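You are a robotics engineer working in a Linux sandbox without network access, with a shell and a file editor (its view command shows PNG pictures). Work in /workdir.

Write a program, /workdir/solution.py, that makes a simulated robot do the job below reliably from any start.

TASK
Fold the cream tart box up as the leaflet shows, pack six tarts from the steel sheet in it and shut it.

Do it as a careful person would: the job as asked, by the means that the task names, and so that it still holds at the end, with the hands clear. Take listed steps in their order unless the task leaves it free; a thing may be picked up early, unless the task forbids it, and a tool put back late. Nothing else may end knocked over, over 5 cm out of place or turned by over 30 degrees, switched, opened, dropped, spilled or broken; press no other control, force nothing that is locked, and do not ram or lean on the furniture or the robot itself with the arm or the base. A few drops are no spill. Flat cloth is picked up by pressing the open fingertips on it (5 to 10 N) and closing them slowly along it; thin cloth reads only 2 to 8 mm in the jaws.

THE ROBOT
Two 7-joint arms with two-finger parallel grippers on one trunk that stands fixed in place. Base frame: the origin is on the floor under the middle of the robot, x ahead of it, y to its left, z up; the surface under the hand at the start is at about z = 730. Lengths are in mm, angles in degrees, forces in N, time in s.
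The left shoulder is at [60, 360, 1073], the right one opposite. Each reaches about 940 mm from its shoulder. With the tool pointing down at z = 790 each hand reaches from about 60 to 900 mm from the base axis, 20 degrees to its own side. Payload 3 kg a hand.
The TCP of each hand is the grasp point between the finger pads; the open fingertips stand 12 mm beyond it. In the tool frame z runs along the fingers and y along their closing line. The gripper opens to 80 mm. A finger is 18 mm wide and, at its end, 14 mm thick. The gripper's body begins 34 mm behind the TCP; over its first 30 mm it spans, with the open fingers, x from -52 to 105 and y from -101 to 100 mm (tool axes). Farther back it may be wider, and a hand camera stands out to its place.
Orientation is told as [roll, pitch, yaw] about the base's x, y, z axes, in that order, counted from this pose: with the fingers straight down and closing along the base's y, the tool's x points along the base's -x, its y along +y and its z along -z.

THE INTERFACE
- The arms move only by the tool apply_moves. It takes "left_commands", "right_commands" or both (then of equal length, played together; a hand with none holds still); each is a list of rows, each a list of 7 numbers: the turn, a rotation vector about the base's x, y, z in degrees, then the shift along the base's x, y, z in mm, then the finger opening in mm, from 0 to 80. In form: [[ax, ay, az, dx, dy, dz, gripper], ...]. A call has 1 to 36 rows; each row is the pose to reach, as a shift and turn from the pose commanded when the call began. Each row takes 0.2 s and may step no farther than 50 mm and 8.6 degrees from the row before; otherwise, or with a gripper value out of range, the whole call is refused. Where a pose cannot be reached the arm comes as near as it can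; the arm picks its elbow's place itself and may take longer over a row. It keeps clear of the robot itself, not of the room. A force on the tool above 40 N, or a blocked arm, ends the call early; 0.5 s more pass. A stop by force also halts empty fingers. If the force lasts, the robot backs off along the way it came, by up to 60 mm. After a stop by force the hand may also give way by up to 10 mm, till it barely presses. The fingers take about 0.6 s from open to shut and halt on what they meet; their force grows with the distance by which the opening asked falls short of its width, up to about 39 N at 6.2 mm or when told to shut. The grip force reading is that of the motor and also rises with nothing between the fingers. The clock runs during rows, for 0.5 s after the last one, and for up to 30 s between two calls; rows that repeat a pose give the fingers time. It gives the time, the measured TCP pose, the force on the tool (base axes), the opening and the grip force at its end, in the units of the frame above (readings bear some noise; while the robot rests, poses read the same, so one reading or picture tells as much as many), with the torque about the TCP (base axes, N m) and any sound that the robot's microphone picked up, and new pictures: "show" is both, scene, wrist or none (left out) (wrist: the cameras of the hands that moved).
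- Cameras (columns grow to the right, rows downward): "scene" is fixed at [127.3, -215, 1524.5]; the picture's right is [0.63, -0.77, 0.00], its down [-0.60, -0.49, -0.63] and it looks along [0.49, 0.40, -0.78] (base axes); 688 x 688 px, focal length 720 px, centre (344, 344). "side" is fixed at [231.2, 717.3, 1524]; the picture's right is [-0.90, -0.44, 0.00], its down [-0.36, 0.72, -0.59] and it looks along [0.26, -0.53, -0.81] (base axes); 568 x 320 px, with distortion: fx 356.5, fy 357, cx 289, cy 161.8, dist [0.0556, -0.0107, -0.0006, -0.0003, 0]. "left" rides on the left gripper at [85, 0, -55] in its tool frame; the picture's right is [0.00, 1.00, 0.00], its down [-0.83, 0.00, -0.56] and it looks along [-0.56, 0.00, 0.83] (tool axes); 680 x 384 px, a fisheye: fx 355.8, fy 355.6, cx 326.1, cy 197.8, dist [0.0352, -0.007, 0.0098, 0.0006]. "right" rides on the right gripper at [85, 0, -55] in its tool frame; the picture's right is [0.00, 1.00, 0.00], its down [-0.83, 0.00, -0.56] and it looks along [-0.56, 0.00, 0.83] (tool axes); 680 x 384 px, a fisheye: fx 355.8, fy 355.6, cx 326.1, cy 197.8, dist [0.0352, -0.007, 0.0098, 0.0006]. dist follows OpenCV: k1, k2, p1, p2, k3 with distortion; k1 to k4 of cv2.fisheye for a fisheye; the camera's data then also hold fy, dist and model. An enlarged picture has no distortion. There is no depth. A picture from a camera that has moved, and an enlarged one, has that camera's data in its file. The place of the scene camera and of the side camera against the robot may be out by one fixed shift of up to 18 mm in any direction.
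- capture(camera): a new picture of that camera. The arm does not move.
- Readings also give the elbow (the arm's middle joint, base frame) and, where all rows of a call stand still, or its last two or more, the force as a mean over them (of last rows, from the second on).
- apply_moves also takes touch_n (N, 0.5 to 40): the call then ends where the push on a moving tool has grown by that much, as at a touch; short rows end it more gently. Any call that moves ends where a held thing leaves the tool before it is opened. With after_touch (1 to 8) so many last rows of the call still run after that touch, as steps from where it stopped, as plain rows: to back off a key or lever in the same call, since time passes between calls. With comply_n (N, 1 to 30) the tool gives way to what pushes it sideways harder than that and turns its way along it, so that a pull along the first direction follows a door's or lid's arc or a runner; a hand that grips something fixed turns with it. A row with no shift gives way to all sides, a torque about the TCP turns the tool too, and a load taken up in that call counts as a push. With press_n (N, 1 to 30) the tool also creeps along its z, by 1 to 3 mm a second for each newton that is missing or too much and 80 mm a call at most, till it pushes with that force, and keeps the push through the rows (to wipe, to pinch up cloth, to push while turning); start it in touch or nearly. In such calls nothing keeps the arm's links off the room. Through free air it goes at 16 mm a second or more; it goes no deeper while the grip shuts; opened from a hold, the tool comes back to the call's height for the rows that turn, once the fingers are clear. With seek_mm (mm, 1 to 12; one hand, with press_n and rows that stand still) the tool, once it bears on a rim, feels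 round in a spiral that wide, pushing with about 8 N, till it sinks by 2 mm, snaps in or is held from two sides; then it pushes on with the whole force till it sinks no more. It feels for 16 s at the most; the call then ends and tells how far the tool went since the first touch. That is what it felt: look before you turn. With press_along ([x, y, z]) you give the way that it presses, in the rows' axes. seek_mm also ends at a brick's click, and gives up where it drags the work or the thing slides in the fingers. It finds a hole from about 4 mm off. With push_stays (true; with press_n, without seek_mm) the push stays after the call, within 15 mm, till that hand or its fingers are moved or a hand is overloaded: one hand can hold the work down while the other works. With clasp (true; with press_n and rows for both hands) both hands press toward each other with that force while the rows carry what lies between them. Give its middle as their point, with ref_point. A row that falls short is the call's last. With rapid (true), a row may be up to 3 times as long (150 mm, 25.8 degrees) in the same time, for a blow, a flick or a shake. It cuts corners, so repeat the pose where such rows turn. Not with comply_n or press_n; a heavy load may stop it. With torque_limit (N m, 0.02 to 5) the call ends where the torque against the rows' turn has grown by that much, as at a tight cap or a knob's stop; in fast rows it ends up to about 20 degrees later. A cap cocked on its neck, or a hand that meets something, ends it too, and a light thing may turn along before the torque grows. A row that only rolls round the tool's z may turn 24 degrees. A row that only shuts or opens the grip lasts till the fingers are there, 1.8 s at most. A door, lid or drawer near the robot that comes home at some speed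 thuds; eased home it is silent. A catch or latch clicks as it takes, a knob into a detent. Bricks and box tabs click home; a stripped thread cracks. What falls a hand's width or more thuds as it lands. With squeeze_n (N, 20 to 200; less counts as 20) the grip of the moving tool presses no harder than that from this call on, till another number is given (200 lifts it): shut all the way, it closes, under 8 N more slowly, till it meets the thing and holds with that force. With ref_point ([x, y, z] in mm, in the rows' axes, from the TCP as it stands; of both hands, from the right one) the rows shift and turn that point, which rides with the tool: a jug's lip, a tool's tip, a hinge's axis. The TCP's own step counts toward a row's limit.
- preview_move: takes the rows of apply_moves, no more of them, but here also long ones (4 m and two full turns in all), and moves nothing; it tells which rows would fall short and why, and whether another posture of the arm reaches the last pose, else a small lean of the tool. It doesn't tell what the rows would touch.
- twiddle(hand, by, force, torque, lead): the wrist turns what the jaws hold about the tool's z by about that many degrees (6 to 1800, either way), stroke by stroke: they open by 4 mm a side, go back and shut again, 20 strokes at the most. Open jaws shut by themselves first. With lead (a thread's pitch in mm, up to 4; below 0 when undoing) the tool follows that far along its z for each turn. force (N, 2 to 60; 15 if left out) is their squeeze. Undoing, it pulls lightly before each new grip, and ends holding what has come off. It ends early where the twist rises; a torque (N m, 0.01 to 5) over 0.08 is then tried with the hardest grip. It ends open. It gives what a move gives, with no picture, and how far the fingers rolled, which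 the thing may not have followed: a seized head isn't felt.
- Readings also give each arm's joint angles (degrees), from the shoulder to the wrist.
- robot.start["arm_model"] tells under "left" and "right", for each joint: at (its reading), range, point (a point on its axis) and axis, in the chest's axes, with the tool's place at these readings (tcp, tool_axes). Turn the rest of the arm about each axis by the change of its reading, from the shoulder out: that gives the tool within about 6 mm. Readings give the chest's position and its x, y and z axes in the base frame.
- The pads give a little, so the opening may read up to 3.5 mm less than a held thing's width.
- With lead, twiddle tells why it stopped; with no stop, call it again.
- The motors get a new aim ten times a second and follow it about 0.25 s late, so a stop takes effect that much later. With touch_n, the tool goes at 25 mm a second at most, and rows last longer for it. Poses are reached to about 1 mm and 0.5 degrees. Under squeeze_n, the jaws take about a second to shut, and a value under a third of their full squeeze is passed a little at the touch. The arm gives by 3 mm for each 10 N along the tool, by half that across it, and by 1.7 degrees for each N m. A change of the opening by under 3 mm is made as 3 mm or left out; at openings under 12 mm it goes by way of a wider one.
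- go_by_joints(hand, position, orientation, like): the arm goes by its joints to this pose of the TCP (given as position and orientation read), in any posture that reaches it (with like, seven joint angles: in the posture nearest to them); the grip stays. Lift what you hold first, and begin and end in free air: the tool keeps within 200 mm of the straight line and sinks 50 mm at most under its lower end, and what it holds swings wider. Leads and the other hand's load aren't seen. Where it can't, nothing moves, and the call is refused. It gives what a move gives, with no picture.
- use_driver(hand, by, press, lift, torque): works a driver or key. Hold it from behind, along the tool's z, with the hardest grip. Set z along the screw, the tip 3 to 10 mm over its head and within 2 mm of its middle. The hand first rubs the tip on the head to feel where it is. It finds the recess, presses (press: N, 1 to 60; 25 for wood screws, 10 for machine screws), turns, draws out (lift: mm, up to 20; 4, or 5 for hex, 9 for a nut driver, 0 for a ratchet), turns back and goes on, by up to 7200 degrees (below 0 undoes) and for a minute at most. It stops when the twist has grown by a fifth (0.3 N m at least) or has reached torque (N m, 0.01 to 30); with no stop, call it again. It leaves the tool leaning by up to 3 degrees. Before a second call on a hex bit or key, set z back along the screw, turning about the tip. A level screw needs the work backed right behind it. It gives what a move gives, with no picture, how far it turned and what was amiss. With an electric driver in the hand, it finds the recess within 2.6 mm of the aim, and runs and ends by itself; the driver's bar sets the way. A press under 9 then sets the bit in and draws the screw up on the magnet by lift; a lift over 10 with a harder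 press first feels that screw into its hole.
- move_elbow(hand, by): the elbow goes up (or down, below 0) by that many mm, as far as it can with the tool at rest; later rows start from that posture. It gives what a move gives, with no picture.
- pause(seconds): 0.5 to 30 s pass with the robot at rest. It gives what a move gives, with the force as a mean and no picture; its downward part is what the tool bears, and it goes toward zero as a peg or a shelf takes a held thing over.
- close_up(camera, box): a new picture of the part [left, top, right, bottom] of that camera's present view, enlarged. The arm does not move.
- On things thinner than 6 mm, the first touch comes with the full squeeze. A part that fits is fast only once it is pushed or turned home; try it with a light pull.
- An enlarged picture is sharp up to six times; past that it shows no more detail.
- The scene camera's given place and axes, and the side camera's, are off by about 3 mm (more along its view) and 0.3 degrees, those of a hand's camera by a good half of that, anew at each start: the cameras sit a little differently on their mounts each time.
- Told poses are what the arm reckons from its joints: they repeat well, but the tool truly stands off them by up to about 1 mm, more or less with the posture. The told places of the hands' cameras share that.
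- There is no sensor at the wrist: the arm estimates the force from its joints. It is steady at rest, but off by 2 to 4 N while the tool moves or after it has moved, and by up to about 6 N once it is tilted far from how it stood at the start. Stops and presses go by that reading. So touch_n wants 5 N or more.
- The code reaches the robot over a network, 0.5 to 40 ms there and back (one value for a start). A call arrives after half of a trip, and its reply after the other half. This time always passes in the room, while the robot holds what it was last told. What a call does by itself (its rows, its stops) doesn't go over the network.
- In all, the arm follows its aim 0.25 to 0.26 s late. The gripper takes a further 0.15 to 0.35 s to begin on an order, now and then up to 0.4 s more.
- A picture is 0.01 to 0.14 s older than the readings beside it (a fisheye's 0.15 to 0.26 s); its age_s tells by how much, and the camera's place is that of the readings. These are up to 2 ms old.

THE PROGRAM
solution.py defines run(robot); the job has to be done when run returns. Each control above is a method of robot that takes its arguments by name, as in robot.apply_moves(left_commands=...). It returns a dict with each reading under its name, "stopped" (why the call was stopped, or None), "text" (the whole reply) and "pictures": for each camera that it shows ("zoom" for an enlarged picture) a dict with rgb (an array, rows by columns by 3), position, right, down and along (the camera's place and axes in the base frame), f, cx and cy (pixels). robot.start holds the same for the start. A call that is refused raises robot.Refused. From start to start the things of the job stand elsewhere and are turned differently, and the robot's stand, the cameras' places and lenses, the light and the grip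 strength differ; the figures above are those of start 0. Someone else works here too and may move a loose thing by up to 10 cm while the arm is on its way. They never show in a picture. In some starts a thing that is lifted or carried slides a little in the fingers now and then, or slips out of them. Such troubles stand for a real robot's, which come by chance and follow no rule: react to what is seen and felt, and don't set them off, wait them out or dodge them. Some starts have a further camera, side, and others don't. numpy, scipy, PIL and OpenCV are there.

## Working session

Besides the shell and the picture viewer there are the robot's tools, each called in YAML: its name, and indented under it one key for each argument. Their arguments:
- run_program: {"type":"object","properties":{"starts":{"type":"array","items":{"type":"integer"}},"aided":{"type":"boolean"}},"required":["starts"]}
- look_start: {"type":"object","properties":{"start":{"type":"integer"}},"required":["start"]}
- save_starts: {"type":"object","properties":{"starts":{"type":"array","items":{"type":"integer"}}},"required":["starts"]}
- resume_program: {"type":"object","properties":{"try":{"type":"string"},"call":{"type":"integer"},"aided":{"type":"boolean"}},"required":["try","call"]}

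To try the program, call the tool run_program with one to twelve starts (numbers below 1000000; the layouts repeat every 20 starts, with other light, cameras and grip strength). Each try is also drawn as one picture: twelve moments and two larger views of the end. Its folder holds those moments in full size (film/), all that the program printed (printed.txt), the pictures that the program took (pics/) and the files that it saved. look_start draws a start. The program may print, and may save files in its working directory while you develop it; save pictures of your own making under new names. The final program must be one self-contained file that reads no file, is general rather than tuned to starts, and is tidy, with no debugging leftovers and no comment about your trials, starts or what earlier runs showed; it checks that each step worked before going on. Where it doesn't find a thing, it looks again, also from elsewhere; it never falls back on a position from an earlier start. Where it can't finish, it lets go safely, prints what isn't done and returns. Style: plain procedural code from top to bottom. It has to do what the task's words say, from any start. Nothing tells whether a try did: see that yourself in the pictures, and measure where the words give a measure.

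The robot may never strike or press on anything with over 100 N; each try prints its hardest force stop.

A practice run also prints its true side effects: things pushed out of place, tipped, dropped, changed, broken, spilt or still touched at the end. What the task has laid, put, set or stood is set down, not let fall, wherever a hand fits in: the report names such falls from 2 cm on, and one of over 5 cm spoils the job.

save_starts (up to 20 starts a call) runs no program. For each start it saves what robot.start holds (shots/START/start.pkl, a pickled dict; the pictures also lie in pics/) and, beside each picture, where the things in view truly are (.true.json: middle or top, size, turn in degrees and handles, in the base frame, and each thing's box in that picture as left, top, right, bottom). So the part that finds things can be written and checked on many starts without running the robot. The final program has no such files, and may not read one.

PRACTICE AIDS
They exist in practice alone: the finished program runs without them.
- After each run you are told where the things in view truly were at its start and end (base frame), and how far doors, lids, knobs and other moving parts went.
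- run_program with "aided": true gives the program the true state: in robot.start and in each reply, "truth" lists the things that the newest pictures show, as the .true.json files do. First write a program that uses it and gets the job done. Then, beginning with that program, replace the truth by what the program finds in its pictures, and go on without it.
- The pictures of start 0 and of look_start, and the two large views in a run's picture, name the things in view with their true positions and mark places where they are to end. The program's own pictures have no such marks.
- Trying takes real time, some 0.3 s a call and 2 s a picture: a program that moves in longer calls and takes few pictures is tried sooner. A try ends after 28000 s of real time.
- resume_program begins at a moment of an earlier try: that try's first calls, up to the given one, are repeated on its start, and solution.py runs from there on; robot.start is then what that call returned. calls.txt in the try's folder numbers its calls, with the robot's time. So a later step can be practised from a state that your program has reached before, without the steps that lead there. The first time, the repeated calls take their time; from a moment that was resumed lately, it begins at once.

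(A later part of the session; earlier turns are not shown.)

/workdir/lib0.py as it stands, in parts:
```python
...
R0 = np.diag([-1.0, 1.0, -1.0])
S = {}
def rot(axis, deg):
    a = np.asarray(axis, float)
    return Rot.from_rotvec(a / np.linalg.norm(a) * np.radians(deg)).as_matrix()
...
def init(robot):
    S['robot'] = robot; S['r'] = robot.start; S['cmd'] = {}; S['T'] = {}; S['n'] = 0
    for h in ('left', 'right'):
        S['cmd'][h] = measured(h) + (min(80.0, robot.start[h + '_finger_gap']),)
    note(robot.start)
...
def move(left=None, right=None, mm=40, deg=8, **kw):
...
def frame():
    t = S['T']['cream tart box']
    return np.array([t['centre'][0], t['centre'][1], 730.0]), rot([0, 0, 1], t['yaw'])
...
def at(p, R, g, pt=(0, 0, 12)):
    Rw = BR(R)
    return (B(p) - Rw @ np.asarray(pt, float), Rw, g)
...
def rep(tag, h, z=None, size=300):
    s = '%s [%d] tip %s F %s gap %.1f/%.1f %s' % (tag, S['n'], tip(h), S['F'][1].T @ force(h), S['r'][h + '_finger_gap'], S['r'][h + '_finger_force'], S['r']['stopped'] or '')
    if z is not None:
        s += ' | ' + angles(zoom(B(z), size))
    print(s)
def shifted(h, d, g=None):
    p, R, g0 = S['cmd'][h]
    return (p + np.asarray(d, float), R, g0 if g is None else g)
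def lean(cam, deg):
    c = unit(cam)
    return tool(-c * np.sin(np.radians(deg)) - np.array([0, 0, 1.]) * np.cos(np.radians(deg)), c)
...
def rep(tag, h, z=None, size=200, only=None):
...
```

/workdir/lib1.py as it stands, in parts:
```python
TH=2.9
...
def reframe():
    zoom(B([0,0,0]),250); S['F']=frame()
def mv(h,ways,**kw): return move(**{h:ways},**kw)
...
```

run_program:
  starts: [6,16]
  aided: true

```text
start 6: the program ran to its end; ended at 63 s after 50 calls; force stops 0; side effects: none; picture: runs/028_start6/film.png
truly, at the start (base frame, mm): cream tart box middle [495.0, 252.0, 731.0], turned 2.0 degrees; tart middle [569.0, -103.0, 744.0], turned -48.0 degrees; cream tart box inside top [495.0, 253.0, 733.0], turned 2.0 degrees; tart middle [506.0, -19.0, 744.0], turned 27.0 degrees; tart middle [579.0, -29.0, 744.0], turned -23.0 degrees; tart middle [651.0, -39.0, 744.0], turned -73.0 degrees; tart middle [496.0, -93.0, 744.0], turned 2.0 degrees; tart middle [641.0, -113.0, 744.0], turned -98.0 degrees; steel sheet middle [574.0, -66.0, 734.0], turned 82.0 degrees; cream tart box right back ear middle [605.0, 354.0, 731.0], turned to 0.0 degrees (shut 90.0, open 0.0); cream tart box back wall middle [491.0, 351.0, 731.0], turned to -0.0 degrees (shut 90.0, open 0.0); cream tart box right lid wing middle [592.0, 451.0, 731.0], turned to 0.0 degrees (shut 90.0, open 0.0); basket middle [555.0, -325.0, 748.0], turned -90.0 degrees; cream tart box right side middle [609.0, 256.0, 731.0], turned to 0.0 degrees (shut 90.0, open 0.0); cream tart box lid middle [488.0, 445.0, 731.0], turned to 0.0 degrees (shut 90.0, open 0.0); leaflet middle [848.0, 227.0, 863.0], turned -92.0 degrees
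truly, at the end (base frame, mm): cream tart box middle [492.0, 252.0, 732.0], turned 2.0 degrees; tart middle [569.0, -103.0, 744.0], turned -48.0 degrees; cream tart box inside top [492.0, 254.0, 733.0], turned 2.0 degrees; tart middle [506.0, -19.0, 744.0], turned 27.0 degrees; tart middle [579.0, -29.0, 744.0], turned -23.0 degrees; tart middle [651.0, -39.0, 744.0], turned -73.0 degrees; tart middle [496.0, -93.0, 744.0], turned 2.0 degrees; tart middle [641.0, -113.0, 744.0], turned -98.0 degrees; cream tart box right front ear middle [608.0, 155.0, 739.0], turned to 6.2 degrees (shut 90.0, open 0.0); cream tart box front wall middle [495.0, 153.0, 732.0], turned to -0.0 degrees (shut 90.0, open 0.0); cream tart box wall top middle [496.0, 127.0, 732.0], turned to 0.6 degrees (shut 90.0, open 0.0); cream tart box inner wall middle [497.0, 102.0, 732.0], turned to -0.0 degrees (shut 90.0, open 0.0); cream tart box right side middle [605.0, 256.0, 736.0], turned to 11.0 degrees (shut 90.0, open 0.0); cream tart box left front ear middle [383.0, 147.0, 739.0], turned to 7.3 degrees (shut 90.0, open 0.0); cream tart box right back ear middle [602.0, 355.0, 736.0], turned to -0.0 degrees (shut 90.0, open 0.0); steel sheet middle [574.0, -66.0, 734.0], turned 82.0 degrees
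truly, parts that move: cream tart box right back ear turns from 90 (shut) to 0 (open) degrees: 0 at the start, 0 to 0 on the way, -0 at the end; cream tart box back wall turns from 90 (shut) to 0 (open) degrees: -0 at the start, -1 to -0 on the way, -0.1 at the end; cream tart box right lid wing turns from 90 (shut) to 0 (open) degrees: 0 at the start, 0 to 0 on the way, 0 at the end; cream tart box right side turns from 90 (shut) to 0 (open) degrees: 0 at the start, 0 to 30.2 on the way, 11 at the end; cream tart box lid turns from 90 (shut) to 0 (open) degrees: 0 at the start, 0 to 0 on the way, 0 at the end; cream tart box lid flap turns from 90 (shut) to 0 (open) degrees: 0 at the start, 0 to 0 on the way, 0 at the end; cream tart box left front ear turns from 90 (shut) to 0 (open) degrees: -0 at the start, -0 to 22.5 on the way, 7.3 at the end; cream tart box front wall turns from 90 (shut) to 0 (open) degrees: -0 at the start, -0.1 to 3.3 on the way, -0 at the end
left side N17: 61.9/0.1 61.6/6.0 | p4:4/4(4.8)>10.5 p9:10/7(9.6) p15:15/14(6.8) p21:21/19(5.0)>8.0 p27:29/22(4.2)>7.5 p33:11/7(0.0) end 11/7
right side N15: 63.7/2.3 61.9/5.0 59.1/6.3 | p4:5/5(6.2) p9:9/9(5.0)>10.2 p15:16/14(8.6) p21:23/18(5.2)>7.6 p27:30/20(4.5)>7.5 p33:11/6(0.1) end 11/6

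start 16: the program ran to its end; ended at 117 s after 116 calls; force stops 0; side effects: none; picture: runs/028_start16/film.png
truly, at the start (base frame, mm): cream tart box middle [480.0, 106.0, 731.0], turned 11.0 degrees; tart middle [554.0, -132.0, 744.0], turned -18.0 degrees; cream tart box inside top [480.0, 107.0, 733.0], turned 11.0 degrees; tart middle [627.0, -136.0, 744.0], turned -68.0 degrees; tart middle [481.0, -128.0, 744.0], turned 32.0 degrees; tart middle [623.0, -210.0, 744.0], turned -93.0 degrees; tart middle [550.0, -206.0, 744.0], turned -43.0 degrees; tart middle [477.0, -202.0, 744.0], turned 7.0 degrees; cream tart box front wall middle [499.0, 8.0, 731.0], turned to -0.0 degrees (shut 90.0, open 0.0); cream tart box wall top middle [504.0, -17.0, 731.0], turned to -0.0 degrees (shut 90.0, open 0.0); cream tart box inner wall middle [509.0, -42.0, 731.0], turned to 0.0 degrees (shut 90.0, open 0.0); cream tart box left side middle [368.0, 84.0, 731.0], turned to 0.0 degrees (shut 90.0, open 0.0); cream tart box left front ear middle [387.0, -16.0, 731.0], turned to -0.0 degrees (shut 90.0, open 0.0); cream tart box right side middle [592.0, 127.0, 731.0], turned to 0.0 degrees (shut 90.0, open 0.0); cream tart box right front ear middle [611.0, 27.0, 731.0], turned to -0.0 degrees (shut 90.0, open 0.0); cream tart box back wall middle [462.0, 203.0, 731.0], turned to -0.0 degrees (shut 90.0, open 0.0)
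truly, at the end (base frame, mm): cream tart box middle [480.0, 94.0, 732.0], turned 10.0 degrees; tart middle [553.0, -136.0, 744.0], turned -16.0 degrees; cream tart box inside top [479.0, 96.0, 733.0], turned 10.0 degrees; tart middle [626.0, -138.0, 744.0], turned -66.0 degrees; tart middle [480.0, -134.0, 744.0], turned 34.0 degrees; tart middle [624.0, -212.0, 744.0], turned -91.0 degrees; tart middle [551.0, -210.0, 744.0], turned -41.0 degrees; tart middle [478.0, -208.0, 744.0], turned 9.0 degrees; cream tart box right back ear middle [575.0, 211.0, 732.0], turned to 0.5 degrees (shut 90.0, open 0.0); cream tart box right side middle [592.0, 114.0, 732.0], turned to -0.0 degrees (shut 90.0, open 0.0); cream tart box right lid wing middle [548.0, 305.0, 732.0], turned to -0.0 degrees (shut 90.0, open 0.0); cream tart box back wall middle [462.0, 192.0, 732.0], turned to 0.0 degrees (shut 90.0, open 0.0); cream tart box lid middle [446.0, 285.0, 732.0], turned to -0.0 degrees (shut 90.0, open 0.0); cream tart box right front ear middle [610.0, 14.0, 732.0], turned to 0.1 degrees (shut 90.0, open 0.0); cream tart box front wall middle [497.0, -4.0, 732.0], turned to -0.0 degrees (shut 90.0, open 0.0); cream tart box left back ear middle [350.0, 172.0, 732.0], turned to 1.0 degrees (shut 90.0, open 0.0)
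truly, parts that move: cream tart box front wall turns from 90 (shut) to 0 (open) degrees: -0 at the start, -0.1 to -0 on the way, -0 at the end; cream tart box wall top turns from 90 (shut) to 0 (open) degrees: -0 at the start, -0 to 0.6 on the way, 0.6 at the end; cream tart box inner wall turns from 90 (shut) to 0 (open) degrees: 0 at the start, 0 to 0 on the way, -0 at the end; cream tart box left side turns from 90 (shut) to 0 (open) degrees: 0 at the start, 0 to 4.1 on the way, -0 at the end; cream tart box left front ear turns from 90 (shut) to 0 (open) degrees: -0 at the start, -0 to 4.6 on the way, 0.6 at the end; cream tart box right side turns from 90 (shut) to 0 (open) degrees: 0 at the start, 0 to 8 on the way, -0 at the end; cream tart box right front ear turns from 90 (shut) to 0 (open) degrees: -0 at the start, -0 to 9.5 on the way, 0.1 at the end; cream tart box back wall turns from 90 (shut) to 0 (open) degrees: -0 at the start, -0.1 to 0.1 on the way, 0 at the end
left side N14: 62.8/0.0 60.8/4.2 56.0/1.1 54.6/6.7 | p4:4/5(4.9)>0.1 p9:1/1(0.1)>0.0 p15:1/1(0.0)>0.1 p21:1/1(0.1)>0.1 p27:1/1(0.1)>0.1 p33:1/1(0.1) end 1/1
right side N14: 62.8/0.0 60.8/4.0 56.2/2.0 54.8/6.7 | p4:4/5(5.7) p9:8/10(4.9)>0.0 p15:0/0(0.1)>0.1 p21:0/0(0.0)>0.0 p27:0/0(0.1)>0.1 p33:0/0(0.0) end 0/0
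left back ear N20: 59.6/2.1 56.0/1.9 52.6/3.0 49.2/2.2 45.8/3.3 42.4/3.6 | p4:0/0(0.1)>0.1 p9:0/-0(0.0)>0.0 p15:0/-0(0.1)>0.1 p21:0/-0(0.1)>0.0 p27:1/0(0.0)>0.2 p33:1/0(0.0) end 1/-0
right back ear N16: 58.6/1.4 56.0/2.1 52.4/2.4 49.0/2.1 46.4/2.2 43.2/2.3 | p4:0/-0(0.1)>0.0 p9:0/-0(0.0)>0.1 p15:0/-0(0.1)>0.1 p21:0/-0(0.1)>0.0 p27:0/-0(0.2)>0.1 p33:0/-0(0.0) end 0/-0
```

```bash
cd /workdir; ls; cat mk.sh; cat lib0.py; cat lib1.py
```

```text
__pycache__
cam.py
e1.py
e10.py
e11.py
e12.py
e2.py
e3.py
e4.py
e5.py
e6.py
e7.py
e8.py
e9.py
lib0.py
lib1.py
mk.sh
pics
runs
shots
solution.py
start0
#!/bin/bash
cat "$@" > solution.py; python3 -m py_compile solution.py
import numpy as np
import cv2
from scipy.spatial.transform import Rotation as Rot
np.set_printoptions(precision=1, suppress=True, linewidth=200)
R0 = np.diag([-1.0, 1.0, -1.0])
S = {}
def rot(axis, deg):
    a = np.asarray(axis, float)
    return Rot.from_rotvec(a / np.linalg.norm(a) * np.radians(deg)).as_matrix()
def unit(v):
    v = np.asarray(v, float); return v / np.linalg.norm(v)
def measured(h):
    r = S['r']
    return np.array(r[h + '_position'], float), Rot.from_euler('xyz', r[h + '_orientation'], degrees=True).as_matrix() @ R0
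def force(h): return np.array(S['r'][h + '_contact_force'], float)
def init(robot):
    S['robot'] = robot; S['r'] = robot.start; S['cmd'] = {}; S['T'] = {}; S['n'] = 0
    for h in ('left', 'right'):
        S['cmd'][h] = measured(h) + (min(80.0, robot.start[h + '_finger_gap']),)
    note(robot.start)
def note(r):
    for t in r.get('truth') or []:
        S['T'][t['name'].replace('cream tart box ', '')] = t
def dense(a, ways, mm, deg):
    out = []
    for b in ways:
        rv = Rot.from_matrix(b[1] @ a[1].T).as_rotvec()
        n = max(1, int(np.ceil(max(np.linalg.norm(b[0] - a[0]) / mm, np.degrees(np.linalg.norm(rv)) / deg) - 1e-6)))
        for i in range(1, n + 1):
            out.append((a[0] + (b[0] - a[0]) * i / n, Rot.from_rotvec(rv * i / n).as_matrix() @ a[1], a[2] + (b[2] - a[2]) * i / n))
        a = b
    return out
def move(left=None, right=None, mm=40, deg=8, **kw):
    P = {h: dense(S['cmd'][h], w, mm, deg) for h, w in (('left', left), ('right', right)) if w}
    n = max(len(v) for v in P.values())
    for h in P: P[h] += [P[h][-1]] * (n - len(P[h]))
    for i in range(0, n, 36):
        args = {}
        for h in P:
            p0, r0, _ = S['cmd'][h]
            args[h + '_commands'] = [[float(x) for x in np.r_[np.degrees(Rot.from_matrix(R @ r0.T).as_rotvec()), p - p0, np.clip(g, 0, 80)]] for p, R, g in P[h][i:i + 36]]
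        r = S['r'] = S['robot'].apply_moves(**args, **kw); S['n'] += 1
        note(r)
        for h in P:
            S['cmd'][h] = P[h][i:i + 36][-1]
            m = measured(h)
            if r['stopped'] or 'press_n' in kw or np.linalg.norm(m[0] - S['cmd'][h][0]) > 12:
                if not kw: print('RESYNC', h, m[0] - S['cmd'][h][0], r['stopped'])
                S['cmd'][h] = m + (S['cmd'][h][2],)
        if r['stopped']:
            return r
    return r
def project(c, P):
    d = np.asarray(P, float) - np.asarray(c['position'])
    x = d @ np.asarray(c['right']); y = d @ np.asarray(c['down']); z = d @ np.asarray(c['along'])
    k = c.get('dist')
    if c.get('model') == 'fisheye':
        r = np.hypot(x, y) + 1e-9; t = np.arctan2(r, z); t2 = t * t
        s = t * (1 + t2 * (k[0] + t2 * (k[1] + t2 * (k[2] + t2 * k[3])))) / r
        u, v = x * s, y * s
    else:
        u, v = x / z, y / z
    return np.stack([c['cx'] + c['f'] * u, c['cy'] + c.get('fy', c['f']) * v], -1)
def zoom(P, size=300, cam='scene'):
    c = S['robot'].start['pictures'][cam] if cam in S['robot'].start['pictures'] else None
    if c is None:
        c = S.setdefault('cam' + cam, None) or S['robot'].capture(camera=cam)['pictures'][cam]; S['cam' + cam] = c
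    uv = project(c, P); h = size / 2 * c['f'] / np.linalg.norm(np.asarray(P) - c['position'])
    H, W = c['rgb'].shape[:2]
    u = np.clip(uv[0], h, W - h); v = np.clip(uv[1], h, H - h)
    r = S['robot'].close_up(camera=cam, box=[int(max(0, u - h)), int(max(0, v - h)), int(min(W, u + h)), int(min(H, v + h))]); S['n'] += 1
    note(r)
    return r
def angles(r):
    o = []
    for t in r.get('truth') or []:
        if 'now' in t: o.append('%s=%d' % (t['name'].replace('cream tart box ', '').replace('left ', 'L').replace('right ', 'R'), t['now']))
        elif t['name'] == 'cream tart box': o.append('box=%s y%d t%d' % ([int(x) for x in t['centre']], t['yaw'], t['tilt']))
    return ' '.join(o)
def tool(z, cam):
    z = unit(z); x = np.asarray(cam, float); x = unit(x - z * (x @ z))
    return np.stack([x, np.cross(z, x), z], 1)
def frame():
    t = S['T']['cream tart box']
    return np.array([t['centre'][0], t['centre'][1], 730.0]), rot([0, 0, 1], t['yaw'])
def B(p, F=None):
    o, R = F or S['F']
    return o + R @ np.asarray(p, float)
def BR(R, F=None):
    return (F or S['F'])[1] @ R
def local(p, F=None):
    o, R = F or S['F']
    return R.T @ (np.asarray(p, float) - o)
def at(p, R, g, pt=(0, 0, 12)):
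    Rw = BR(R)
    return (B(p) - Rw @ np.asarray(pt, float), Rw, g)
def tip(h):
    p, R = measured(h)
    return local(p + R[:, 2] * 12)
def rep(tag, h, z=None, size=300):
    s = '%s [%d] tip %s F %s gap %.1f/%.1f %s' % (tag, S['n'], tip(h), S['F'][1].T @ force(h), S['r'][h + '_finger_gap'], S['r'][h + '_finger_force'], S['r']['stopped'] or '')
    if z is not None:
        s += ' | ' + angles(zoom(B(z), size))
    print(s)
def shifted(h, d, g=None):
    p, R, g0 = S['cmd'][h]
    return (p + np.asarray(d, float), R, g0 if g is None else g)
def lean(cam, deg):
    c = unit(cam)
    return tool(-c * np.sin(np.radians(deg)) - np.array([0, 0, 1.]) * np.cos(np.radians(deg)), c)
def planar(C, u, cam):
    C=np.asarray(C,float); u=np.asarray(u,float); up=np.array([0,0,1.])
    def f(pu,pz,phi,g,off=0):
        a=np.radians(phi); e=u*np.cos(a)+up*np.sin(a); z=u*np.sin(a)-up*np.cos(a)
        return at(C+u*pu+up*pz-e*off,tool(z,cam),g)
    return f
def rep(tag, h, z=None, size=200, only=None):
    r=S['r']
    s = '%s [%d] tip %s F %s T %s gap %.1f/%.1f %s' % (tag, S['n'], tip(h), S['F'][1].T @ force(h), S['F'][1].T @ np.array(r[h+'_ft_torque'])*10, r[h + '_finger_gap'], r[h + '_finger_force'], (r['stopped'] or '')[:70])
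    snd=[l for l in r['text'].split('\n') if 'sound' in l or 'click' in l]
    if snd: s+=' SND '+' '.join(snd)[:80]
    if z is not None:
        a=angles(zoom(B(z), size))
        import re
        s += ' | ' + re.sub(r'[A-Za-z][a-zA-Z ]*=-?0(?= |$) ?','',a)
    print(s)
TH=2.9
def gap(h): return S['r'][h+'_finger_gap']
def gf(h): return S['r'][h+'_finger_force']
def look(name=None,Z=(0,0,0),size=300):
    zoom(B(Z),size)
    if name: return S['T'][name]['now']
def reframe():
    zoom(B([0,0,0]),250); S['F']=frame()
def mv(h,ways,**kw): return move(**{h:ways},**kw)
def ang(*names): return '/'.join('%.0f'%S['T'][n]['now'] if n in S['T'] else '?' for n in names)
def grab(h,E,u,cam,g,phis,names,press=5.5,keep=4.5,rate=2,out=4,watch=True):
    """E: point of the edge; the outer finger comes down outside it, the inner one g further in"""
    f=planar(E,u,cam); Z=np.array(E)
    t0=-np.degrees(TH/(g+14)); c=out-g/2; z0=TH-g/2*np.radians(-t0)
    mv(h,[f(c,60,t0,g)]); mv(h,[f(c,5,t0,g)],mm=10); mv(h,[f(c,z0-press,t0,g)],mm=1.5)
    gc=g; s=names[0]+' N%.0f:'%force(h)[2]
    while gf(h)<keep and gc>g-18:
        gc-=3.3; mv(h,[f(c,z0-press,t0,gc)]*2); s+=' %.1f/%.1f'%(gap(h),gf(h))
    g0=gap(h); ua=c-g0/2-14; s+=' |'
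    def st(phi):
        p=f(ua,TH-press,phi,g0,-g0/2-14) if phi>0 else f(ua+14,TH-press,phi,g0,-g0/2)
        return (p[0],p[1],gc)
    for phi in phis:
        g0=gap(h)
        mv(h,[st(0),st(phi)] if phi==phis[0] else [st(phi)],mm=10,deg=rate)
        if watch: look(None,Z,250)
        s+=' p%d:%s(%.1f)'%(phi,ang(*names),gf(h))
        if S['r']['stopped']: break
        if gf(h)<keep and phi!=phis[-1]:
            gc-=3.3; mv(h,[st(phi)]*2); s+='>%.1f'%gf(h)
    mv(h,[shifted(h,[0,0,press+2])],mm=2)
    mv(h,[shifted(h,[0,0,8],min(80,gc+20)),shifted(h,[0,0,70],min(80,gc+20))],mm=10)
    look(None,Z,250); print(s,'end',ang(*names))
    reframe()
```

View /workdir/start0/pics/000_scene.png

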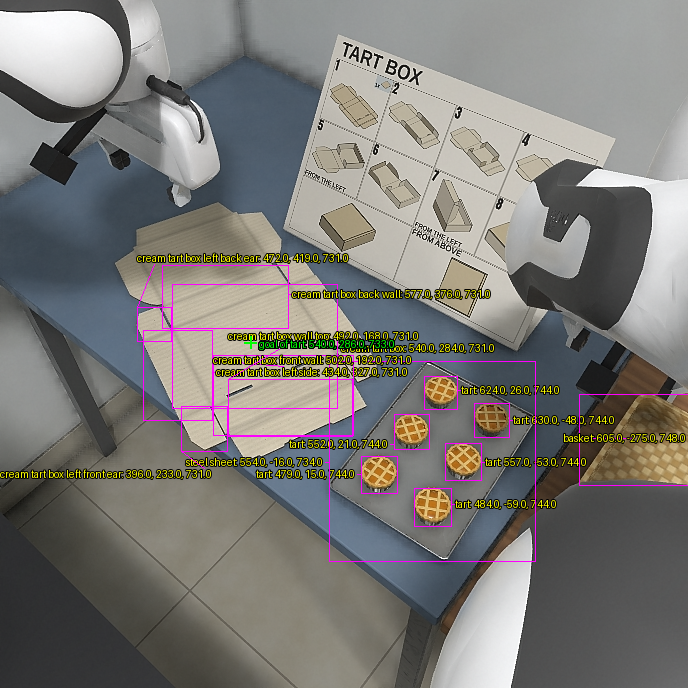

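View /workdir/pics/tops.png

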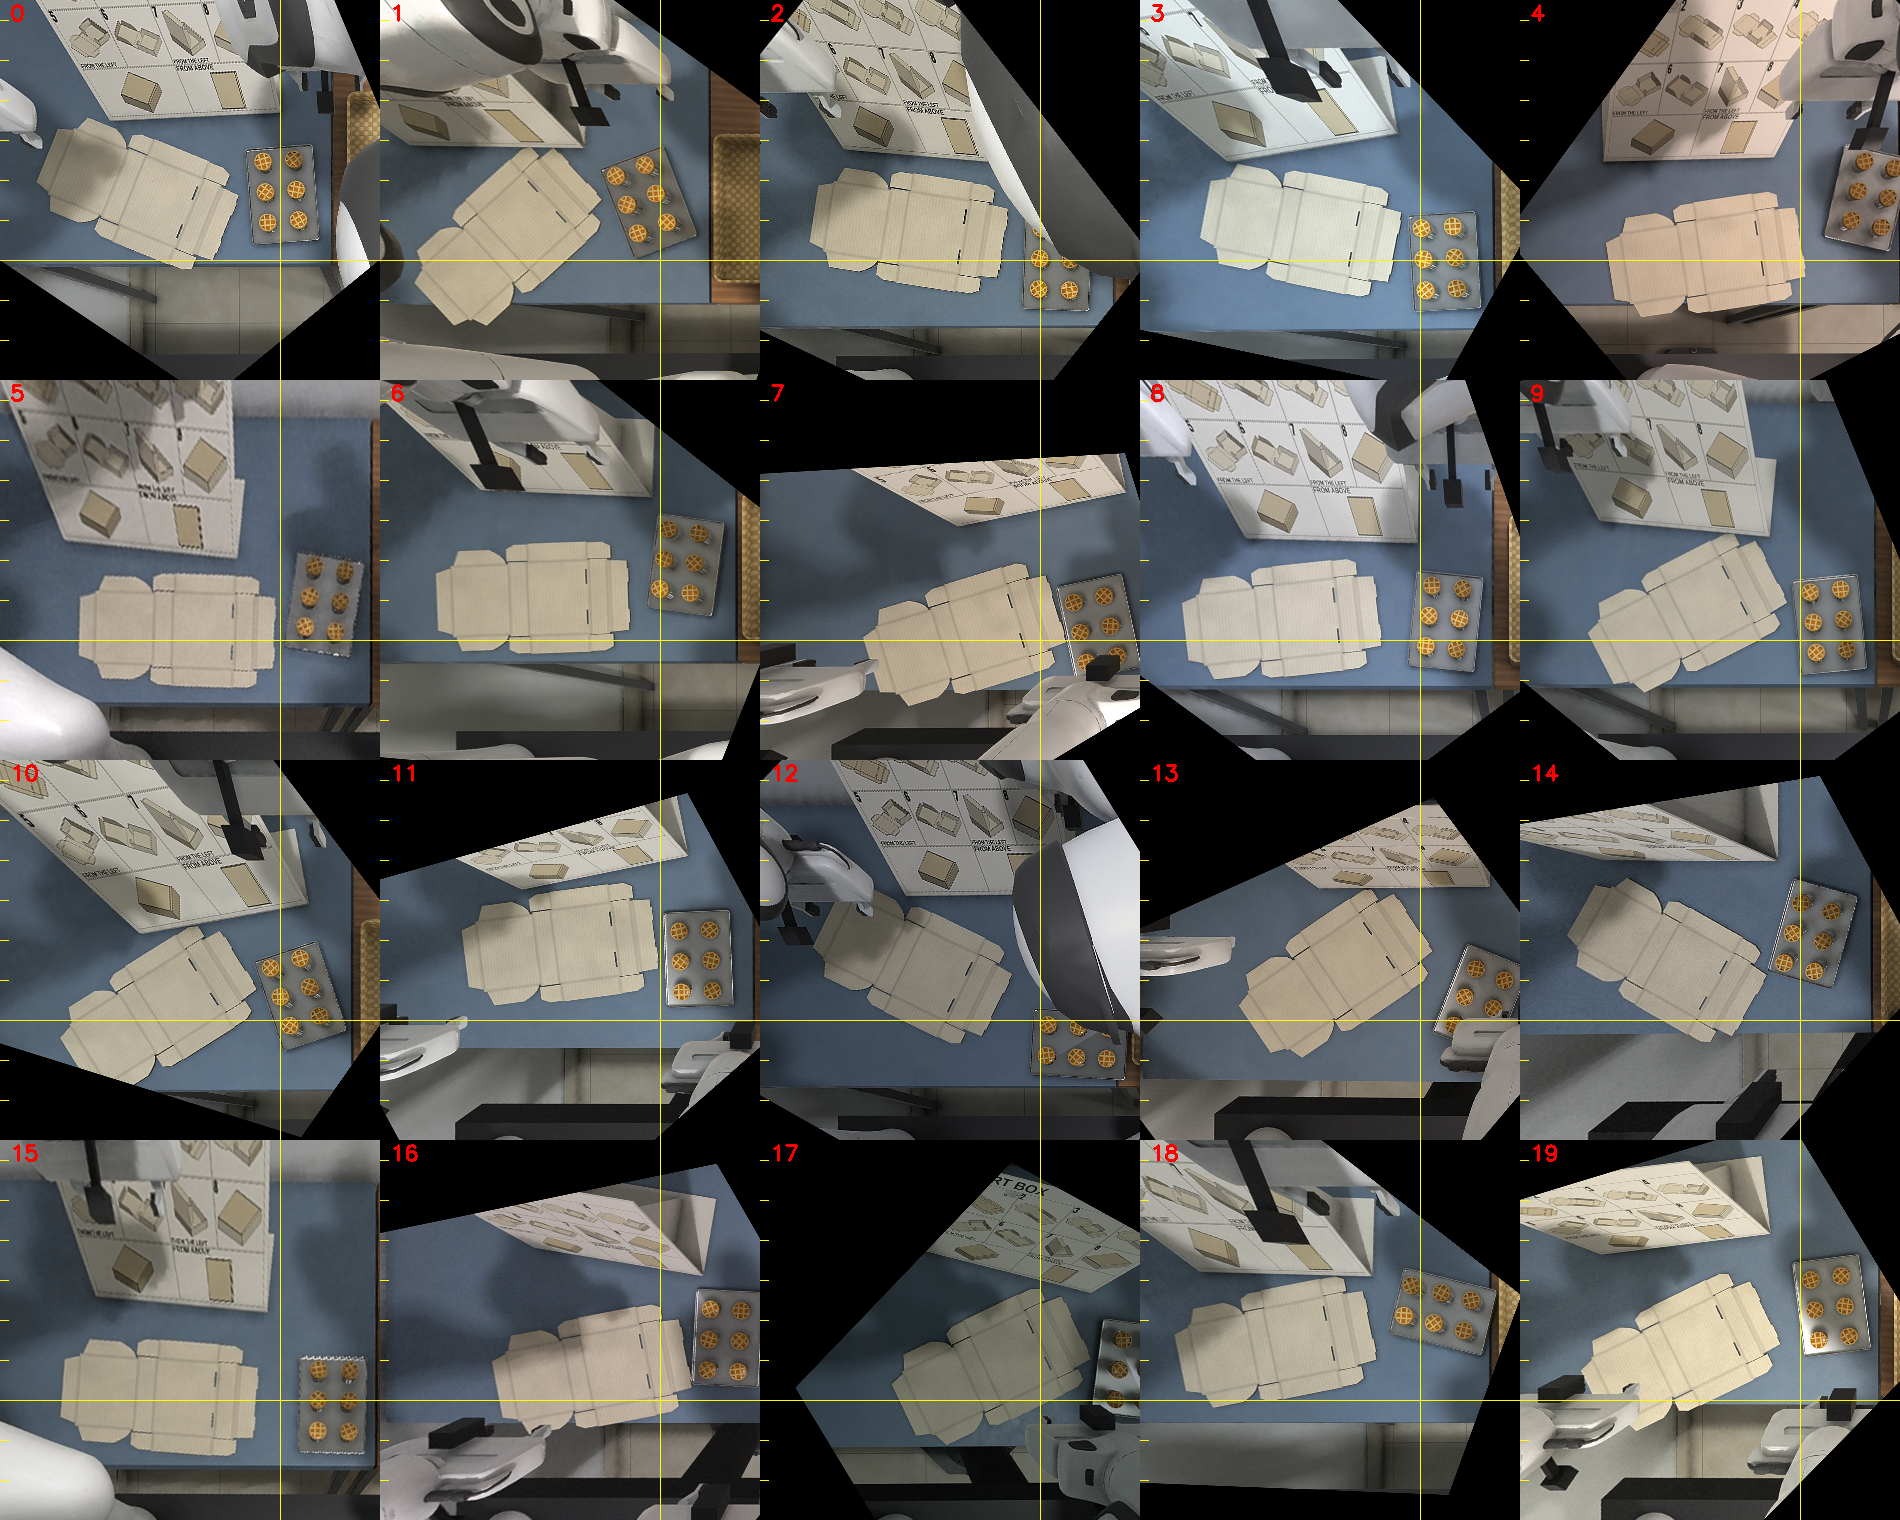

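```bash
cd /workdir; cat e8.py; cat cam.py; ls pics runs; cat shots/0/pics/*scene*.true.json | head -c 2500
```

```text
def run(robot):
    init(robot); S['F']=frame()
    h='left'
    move(right=[(np.array([450,-350,1050.]),R0,80)])
    R=lean([0,1,0],0); z=2.9
    move(left=[at([0,40,60],R,0)]); move(left=[at([0,40,z+3],R,0)],mm=10); move(left=[at([0,40,z-4],R,0)],mm=1.5)
    x=-44
    move(left=[at([x,40,z-4],R,0)],mm=3)
    move(left=[at([x,40,80],R,0)],mm=10)
    zoom(B([0,0,0])); S['F']=frame()
    f=planar([-91.5,0,0],[-1,0,0],[0,1,0]); Z=[-110,0,0]
    d=3; L=45; b=22; t=np.radians(b); g=(L+d)*np.cos(t)+2.9*np.sin(t); press=6
    def P(du,dz,phi,gc=None):
        p=f(-d+du,2.9+dz,phi,g,-g/2)
        if phi>0: p=f(-d-14+du,2.9+dz,phi,g,-g/2-14)
        return (p[0],p[1],gc or g)
    move(left=[P(12,60,-b)])
    move(left=[P(12,1.5,-b)],mm=8)
    move(left=[P(-1.5,1.5,-b)],mm=2)
    move(left=[P(-1.5,-press,-b)],mm=1.5)
    gc=g-3.6
    move(left=[P(-1.5,-press,-b,gc)]*3)
    rep('press',h,Z)
    for ps in ((-19,-16,-8),(-4,0),(5,10),(15,20),(25,30)):
        move(left=[P(-1.5,-press,p,gc) for p in ps],mm=5,deg=4)
        rep('phi%d'%ps[-1],h,Z)
        if S['r']['left_finger_force']<5:
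            gc-=3.4
            move(left=[shifted(h,[0,0,0],gc)]*2); rep('  close',h)
    move(left=[P(-1.5,-press,p,gc) for p in (20,10,0)],mm=5,deg=4)
    rep('back',h,Z)
    move(left=[shifted(h,[0,0,12])],mm=2)
    move(left=[shifted(h,[0,0,0],70)]*3)
    move(left=[shifted(h,[0,0,80])],mm=10)
    rep('free',h,Z,200)
    S['F']=frame()
    f=planar([-91.5,0,0],[-1,0,0],[0,1,0])
    def pose(th,r,g):
        t=np.radians(th)
        return f(r*np.cos(t),1.5+r*np.sin(t),th-90,g)
    move(left=[pose(45,80,50)],mm=10)
    move(left=[pose(45,14,50)],mm=4)
    rep('in',h,Z)
    for g in (30,15,0):
        move(left=[pose(45,14,g)]*4)
        rep('g%d'%g,h,Z)
    for th in (60,75,90,105,115):
        move(left=[pose(th,14,0)],mm=3,deg=3)
        rep('th%d'%th,h,Z)
    move(left=[pose(90,14,0)],mm=3,deg=3)
    rep('th90',h,Z)
    move(left=[pose(90,14,60)]*4)
    move(left=[shifted(h,[0,0,80])],mm=10)
    rep('free',h,Z,200)
import numpy as np, cv2, json, pickle
from PIL import Image
def load(path):
    c=json.load(open(path[:-4]+'.json')); c['rgb']=np.array(Image.open(path).convert('RGB')); return c
def project(c,P):
    d=np.asarray(P,float)-np.asarray(c['position'])
    x=d@np.asarray(c['right']);y=d@np.asarray(c['down']);z=d@np.asarray(c['along'])
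    k=c.get('dist')
    if c.get('model')=='fisheye':
        r=np.hypot(x,y)+1e-9;t=np.arctan2(r,z);t2=t*t
        s=t*(1+t2*(k[0]+t2*(k[1]+t2*(k[2]+t2*k[3]))))/r
        u,v=x*s,y*s
    else:
        zz=np.where(z>1,z,1e-3);u,v=x/zz,y/zz
        if k is not None:
            r2=np.minimum(u*u+v*v,2.5);s=1+r2*(k[0]+r2*(k[1]+r2*k[4]))
            u,v=u*s+2*k[2]*u*v+k[3]*(r2+2*u*u),v*s+k[2]*(r2+2*v*v)+2*k[3]*u*v
    return np.stack([c['cx']+c['f']*u,c['cy']+c.get('fy',c['f'])*v],-1)
def top(c,o,yaw,xr,yr,z,s):
    xs=np.arange(xr[0],xr[1],s);ys=np.arange(yr[1],yr[0],-s)
    X,Y=np.meshgrid(xs,ys);a=np.radians(yaw)
    P=np.stack([o[0]+X*np.cos(a)-Y*np.sin(a),o[1]+X*np.sin(a)+Y*np.cos(a),np.full_like(X,z,dtype=float)],-1)
    uv=project(c,P).astype(np.float32)
    return cv2.remap(c['rgb'],uv[...,0],uv[...,1],cv2.INTER_CUBIC)
pics:
a.png
all0.png
all1.png
blank.png
leaf0.png
leaf1.png
tops.png

runs:
002_start0
003_start0
004_start13
005_start14
006_start8
007_start8
008_start8
009_start8
010_start8
011_start8
012_start8
013_start8
014_start16
015_start8
016_start8
017_start6
018_start8
019_start8
020_start6
021_start6
022_start6
023_start8
024_start8
025_start8
026_start6
027_start16
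027_start6
028_start16
028_start6
{"time_s": 0.0, "things": [{"name": "cream tart box", "centre": [540.0, 284.0, 731.0], "size": [183.0, 153.0, 3.0], "yaw": -22.0, "tilt": 0, "foot_top_z": [730.0, 733.0], "box": [172, 284, 337, 408]}, {"name": "tart", "centre": [479.0, 15.0, 744.0], "size": [42.0, 42.0, 20.0], "yaw": 94.0, "tilt": 0, "foot_top_z": [734.0, 754.0], "box": [361, 456, 397, 493]}, {"name": "cream tart box inside", "top": [540.0, 286.0, 733.0], "size": [156.0, 116.0], "yaw": -22.0}, {"name": "tart", "centre": [557.0, -53.0, 744.0], "size": [42.0, 42.0, 20.0], "yaw": 169.0, "tilt": 0, "foot_top_z": [734.0, 754.0], "box": [445, 443, 481, 480]}, {"name": "tart", "centre": [484.0, -59.0, 744.0], "size": [42.0, 42.0, 20.0], "yaw": 119.0, "tilt": 0, "foot_top_z": [734.0, 754.0], "box": [414, 488, 451, 526]}, {"name": "tart", "centre": [630.0, -48.0, 744.0], "size": [42.0, 42.0, 20.0], "yaw": -141.0, "tilt": 0, "foot_top_z": [734.0, 754.0], "box": [474, 403, 509, 437]}, {"name": "tart", "centre": [624.0, 26.0, 744.0], "size": [42.0, 42.0, 20.0], "yaw": -166.0, "tilt": 0, "foot_top_z": [734.0, 754.0], "box": [424, 376, 457, 409]}, {"name": "tart", "centre": [552.0, 21.0, 744.0], "size": [42.0, 42.0, 20.0], "yaw": 144.0, "tilt": 0, "foot_top_z": [734.0, 754.0], "box": [394, 414, 429, 449]}, {"name": "basket", "centre": [605.0, -275.0, 748.0], "size": [190.0, 345.0, 36.0], "yaw": -90.0, "tilt": 0, "foot_top_z": [730.0, 766.0], "box": [579, 394, 688, 485]}, {"name": "steel sheet", "centre": [554.0, -16.0, 734.0], "size": [165.0, 235.0, 8.0], "yaw": -86.0, "tilt": 0, "foot_top_z": [730.0, 738.0], "box": [329, 361, 535, 561]}, {"name": "cream tart box left side", "centre": [434.0, 327.0, 731.0], "moves": "turns", "axis": [0.38, 0.93, 0.0], "pivot": [455.0, 319.0, 731.0], "now":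 0.0, "shut_open": [90.0, 0.0], "box": [143, 330, 212, 420]}, {"name": "cream tart box left back ear", "centre": [472.0, 419.0, 731.0], "handles": [[487.0, 433.0, 731.0]], "moves": "turns", "axis": [0.93, -0.38, 0.0], "pivot": [461.0, 395.0, 731.0], "now": 0.0, "shut_open": [90.0, 0.0], "box": [137, 307, 171, 341]}, {"name": "cream tart box left front ear", "centre": [396.0, 233.0, 731.0], "handles": [[396.0, 209.0, 731.0]], "moves": "turns", "axis": [-0.93, 0.38, 0.0], "pivot": [406.0, 260.0, 731.0], "now": -0.0, "shut_open": [90.0, 0.0], "box": [181, 406, 227, 451]}, {"name": "cream tart box back wall", "centre": [577.0, 376.0, 731.0], "moves": "turns", "axis": [0.93, -0.38, 0.0], "pivot": [569.0, 355.0, 731.0], "now
```

```bash
cd /workdir; cat > lib2.py <<'EOF'
UP=np.array([0,0,1.])
def yawof(R): return np.degrees(np.arctan2(-R[1,0],-R[0,0]))
LIM={'left':(-213,115),'right':(-99,229)}
def wrap(h,y):
    mid=sum(LIM[h])/2
    return (y-mid+180)%360-180+mid
def route(h,pose,z=None):
    p0,Ra,g0=S['cmd'][h]; p1,Rb,g1=pose
    z=max(p0[2],p1[2]) if z is None else z
    ya,yb=wrap(h,yawof(Ra)),wrap(h,yawof(Rb))
    w=[(np.r_[p0[:2],max(z,p0[2])],Ra,g0)] if z>p0[2]+1 else []
    if abs(yb-ya)>120:
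        for t in (1/3,2/3):
            w.append((np.r_[(p0+(p1-p0)*t)[:2],z],rot(UP,ya+(yb-ya)*t)@R0,g1))
    w.append((np.r_[p1[:2],max(z,p1[2])],Rb,g1))
    if z>p1[2]+1: w.append(pose)
    return w
def go(z=860,**kw):
    return move(**{h:route(h,p,z) for h,p in kw.items()})
def pin(h,xy,cam,g=80,press=7,ln=0):
    R=lean(cam,ln); pt=(9*np.sign(ln),0,12)
    mv(h,[at([*xy,TH+4],R,g,pt)],mm=15); mv(h,[at([*xy,TH-press],R,g,pt)],mm=1.6)
def up(h,d=80,g=None):
    mv(h,[shifted(h,[0,0,10]),],mm=4); mv(h,[shifted(h,[0,0,d-10],g)],mm=20)
def arcpose(C,u,cam,g):
    C=np.asarray(C,float);u=np.asarray(u,float);cam=np.asarray(cam,float);s=np.sign(cam@u)
    def f(th,r,ln=0,dz=0,du=0):
        t=np.radians(th); e=u*np.cos(t)+UP*np.sin(t); n=u*np.sin(t)-UP*np.cos(t)
        return at(C+UP*(1.45+dz)+e*r+n*1.45+u*du,lean(cam,ln*s),g,(-9*s,0,12))
    return f
EOF
cat > e13.py <<'EOF'
def run(robot):
    init(robot); S['F']=frame()
    for W,P,s,name in (('left','right',1,'right side'),('right','left',-1,'left side')):
        u=[s,0,0]; f=arcpose([91.5*s,0,0],u,u,60); Z=[90*s,0,0]
        go(**{P:at([-30*s,0,70],lean([-s,0,0],0),80),W:f(0,50,0,70)})
        pin(P,(-30*s,0),[-s,0,0]); rep('pin',P)
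        mv(W,[f(0,50,0,5)],mm=15); mv(W,[f(0,50,0,-0.7)],mm=1.5); rep('down',W)
        mv(W,[f(0,38,0,-0.7)],mm=2); rep('push',W,Z)
        for ths in ((3,6,10),(15,20),(25,30),(35,40,45)):
            mv(W,[f(t,38) for t in ths],mm=2); rep('th%d'%ths[-1],W,Z)
        mv(W,[f(t,38) for t in (35,25)]+[f(20,52)],mm=3); rep('rel',W,Z)
        t0=S['T'][name]['now']
        mv(W,[f(t0,52,0,-8),f(t0,44,0,-8)],mm=3)
        for ths in ((30,40,50,60),(70,80,90)):
            mv(W,[f(t,44,0,-8) for t in ths],mm=4); rep('th%d'%ths[-1],W,Z)
        for ths in ((100,110,120),(130,140,150),(160,165)):
            mv(W,[f(t,36,min(20,(t-90)/2)) for t in ths],mm=4); rep('th%d'%ths[-1],W,Z)
        mv(W,[f(t,36,min(20,(t-90)/2)) for t in (150,130,110,90)]+[f(90,36,0,0,25),f(90,36,0,50,25)],mm=8)
        up(P); rep('free',W,Z)
        reframe()
EOF
./mk.sh lib0.py lib1.py lib2.py e13.py
```

```text
(no output)
```

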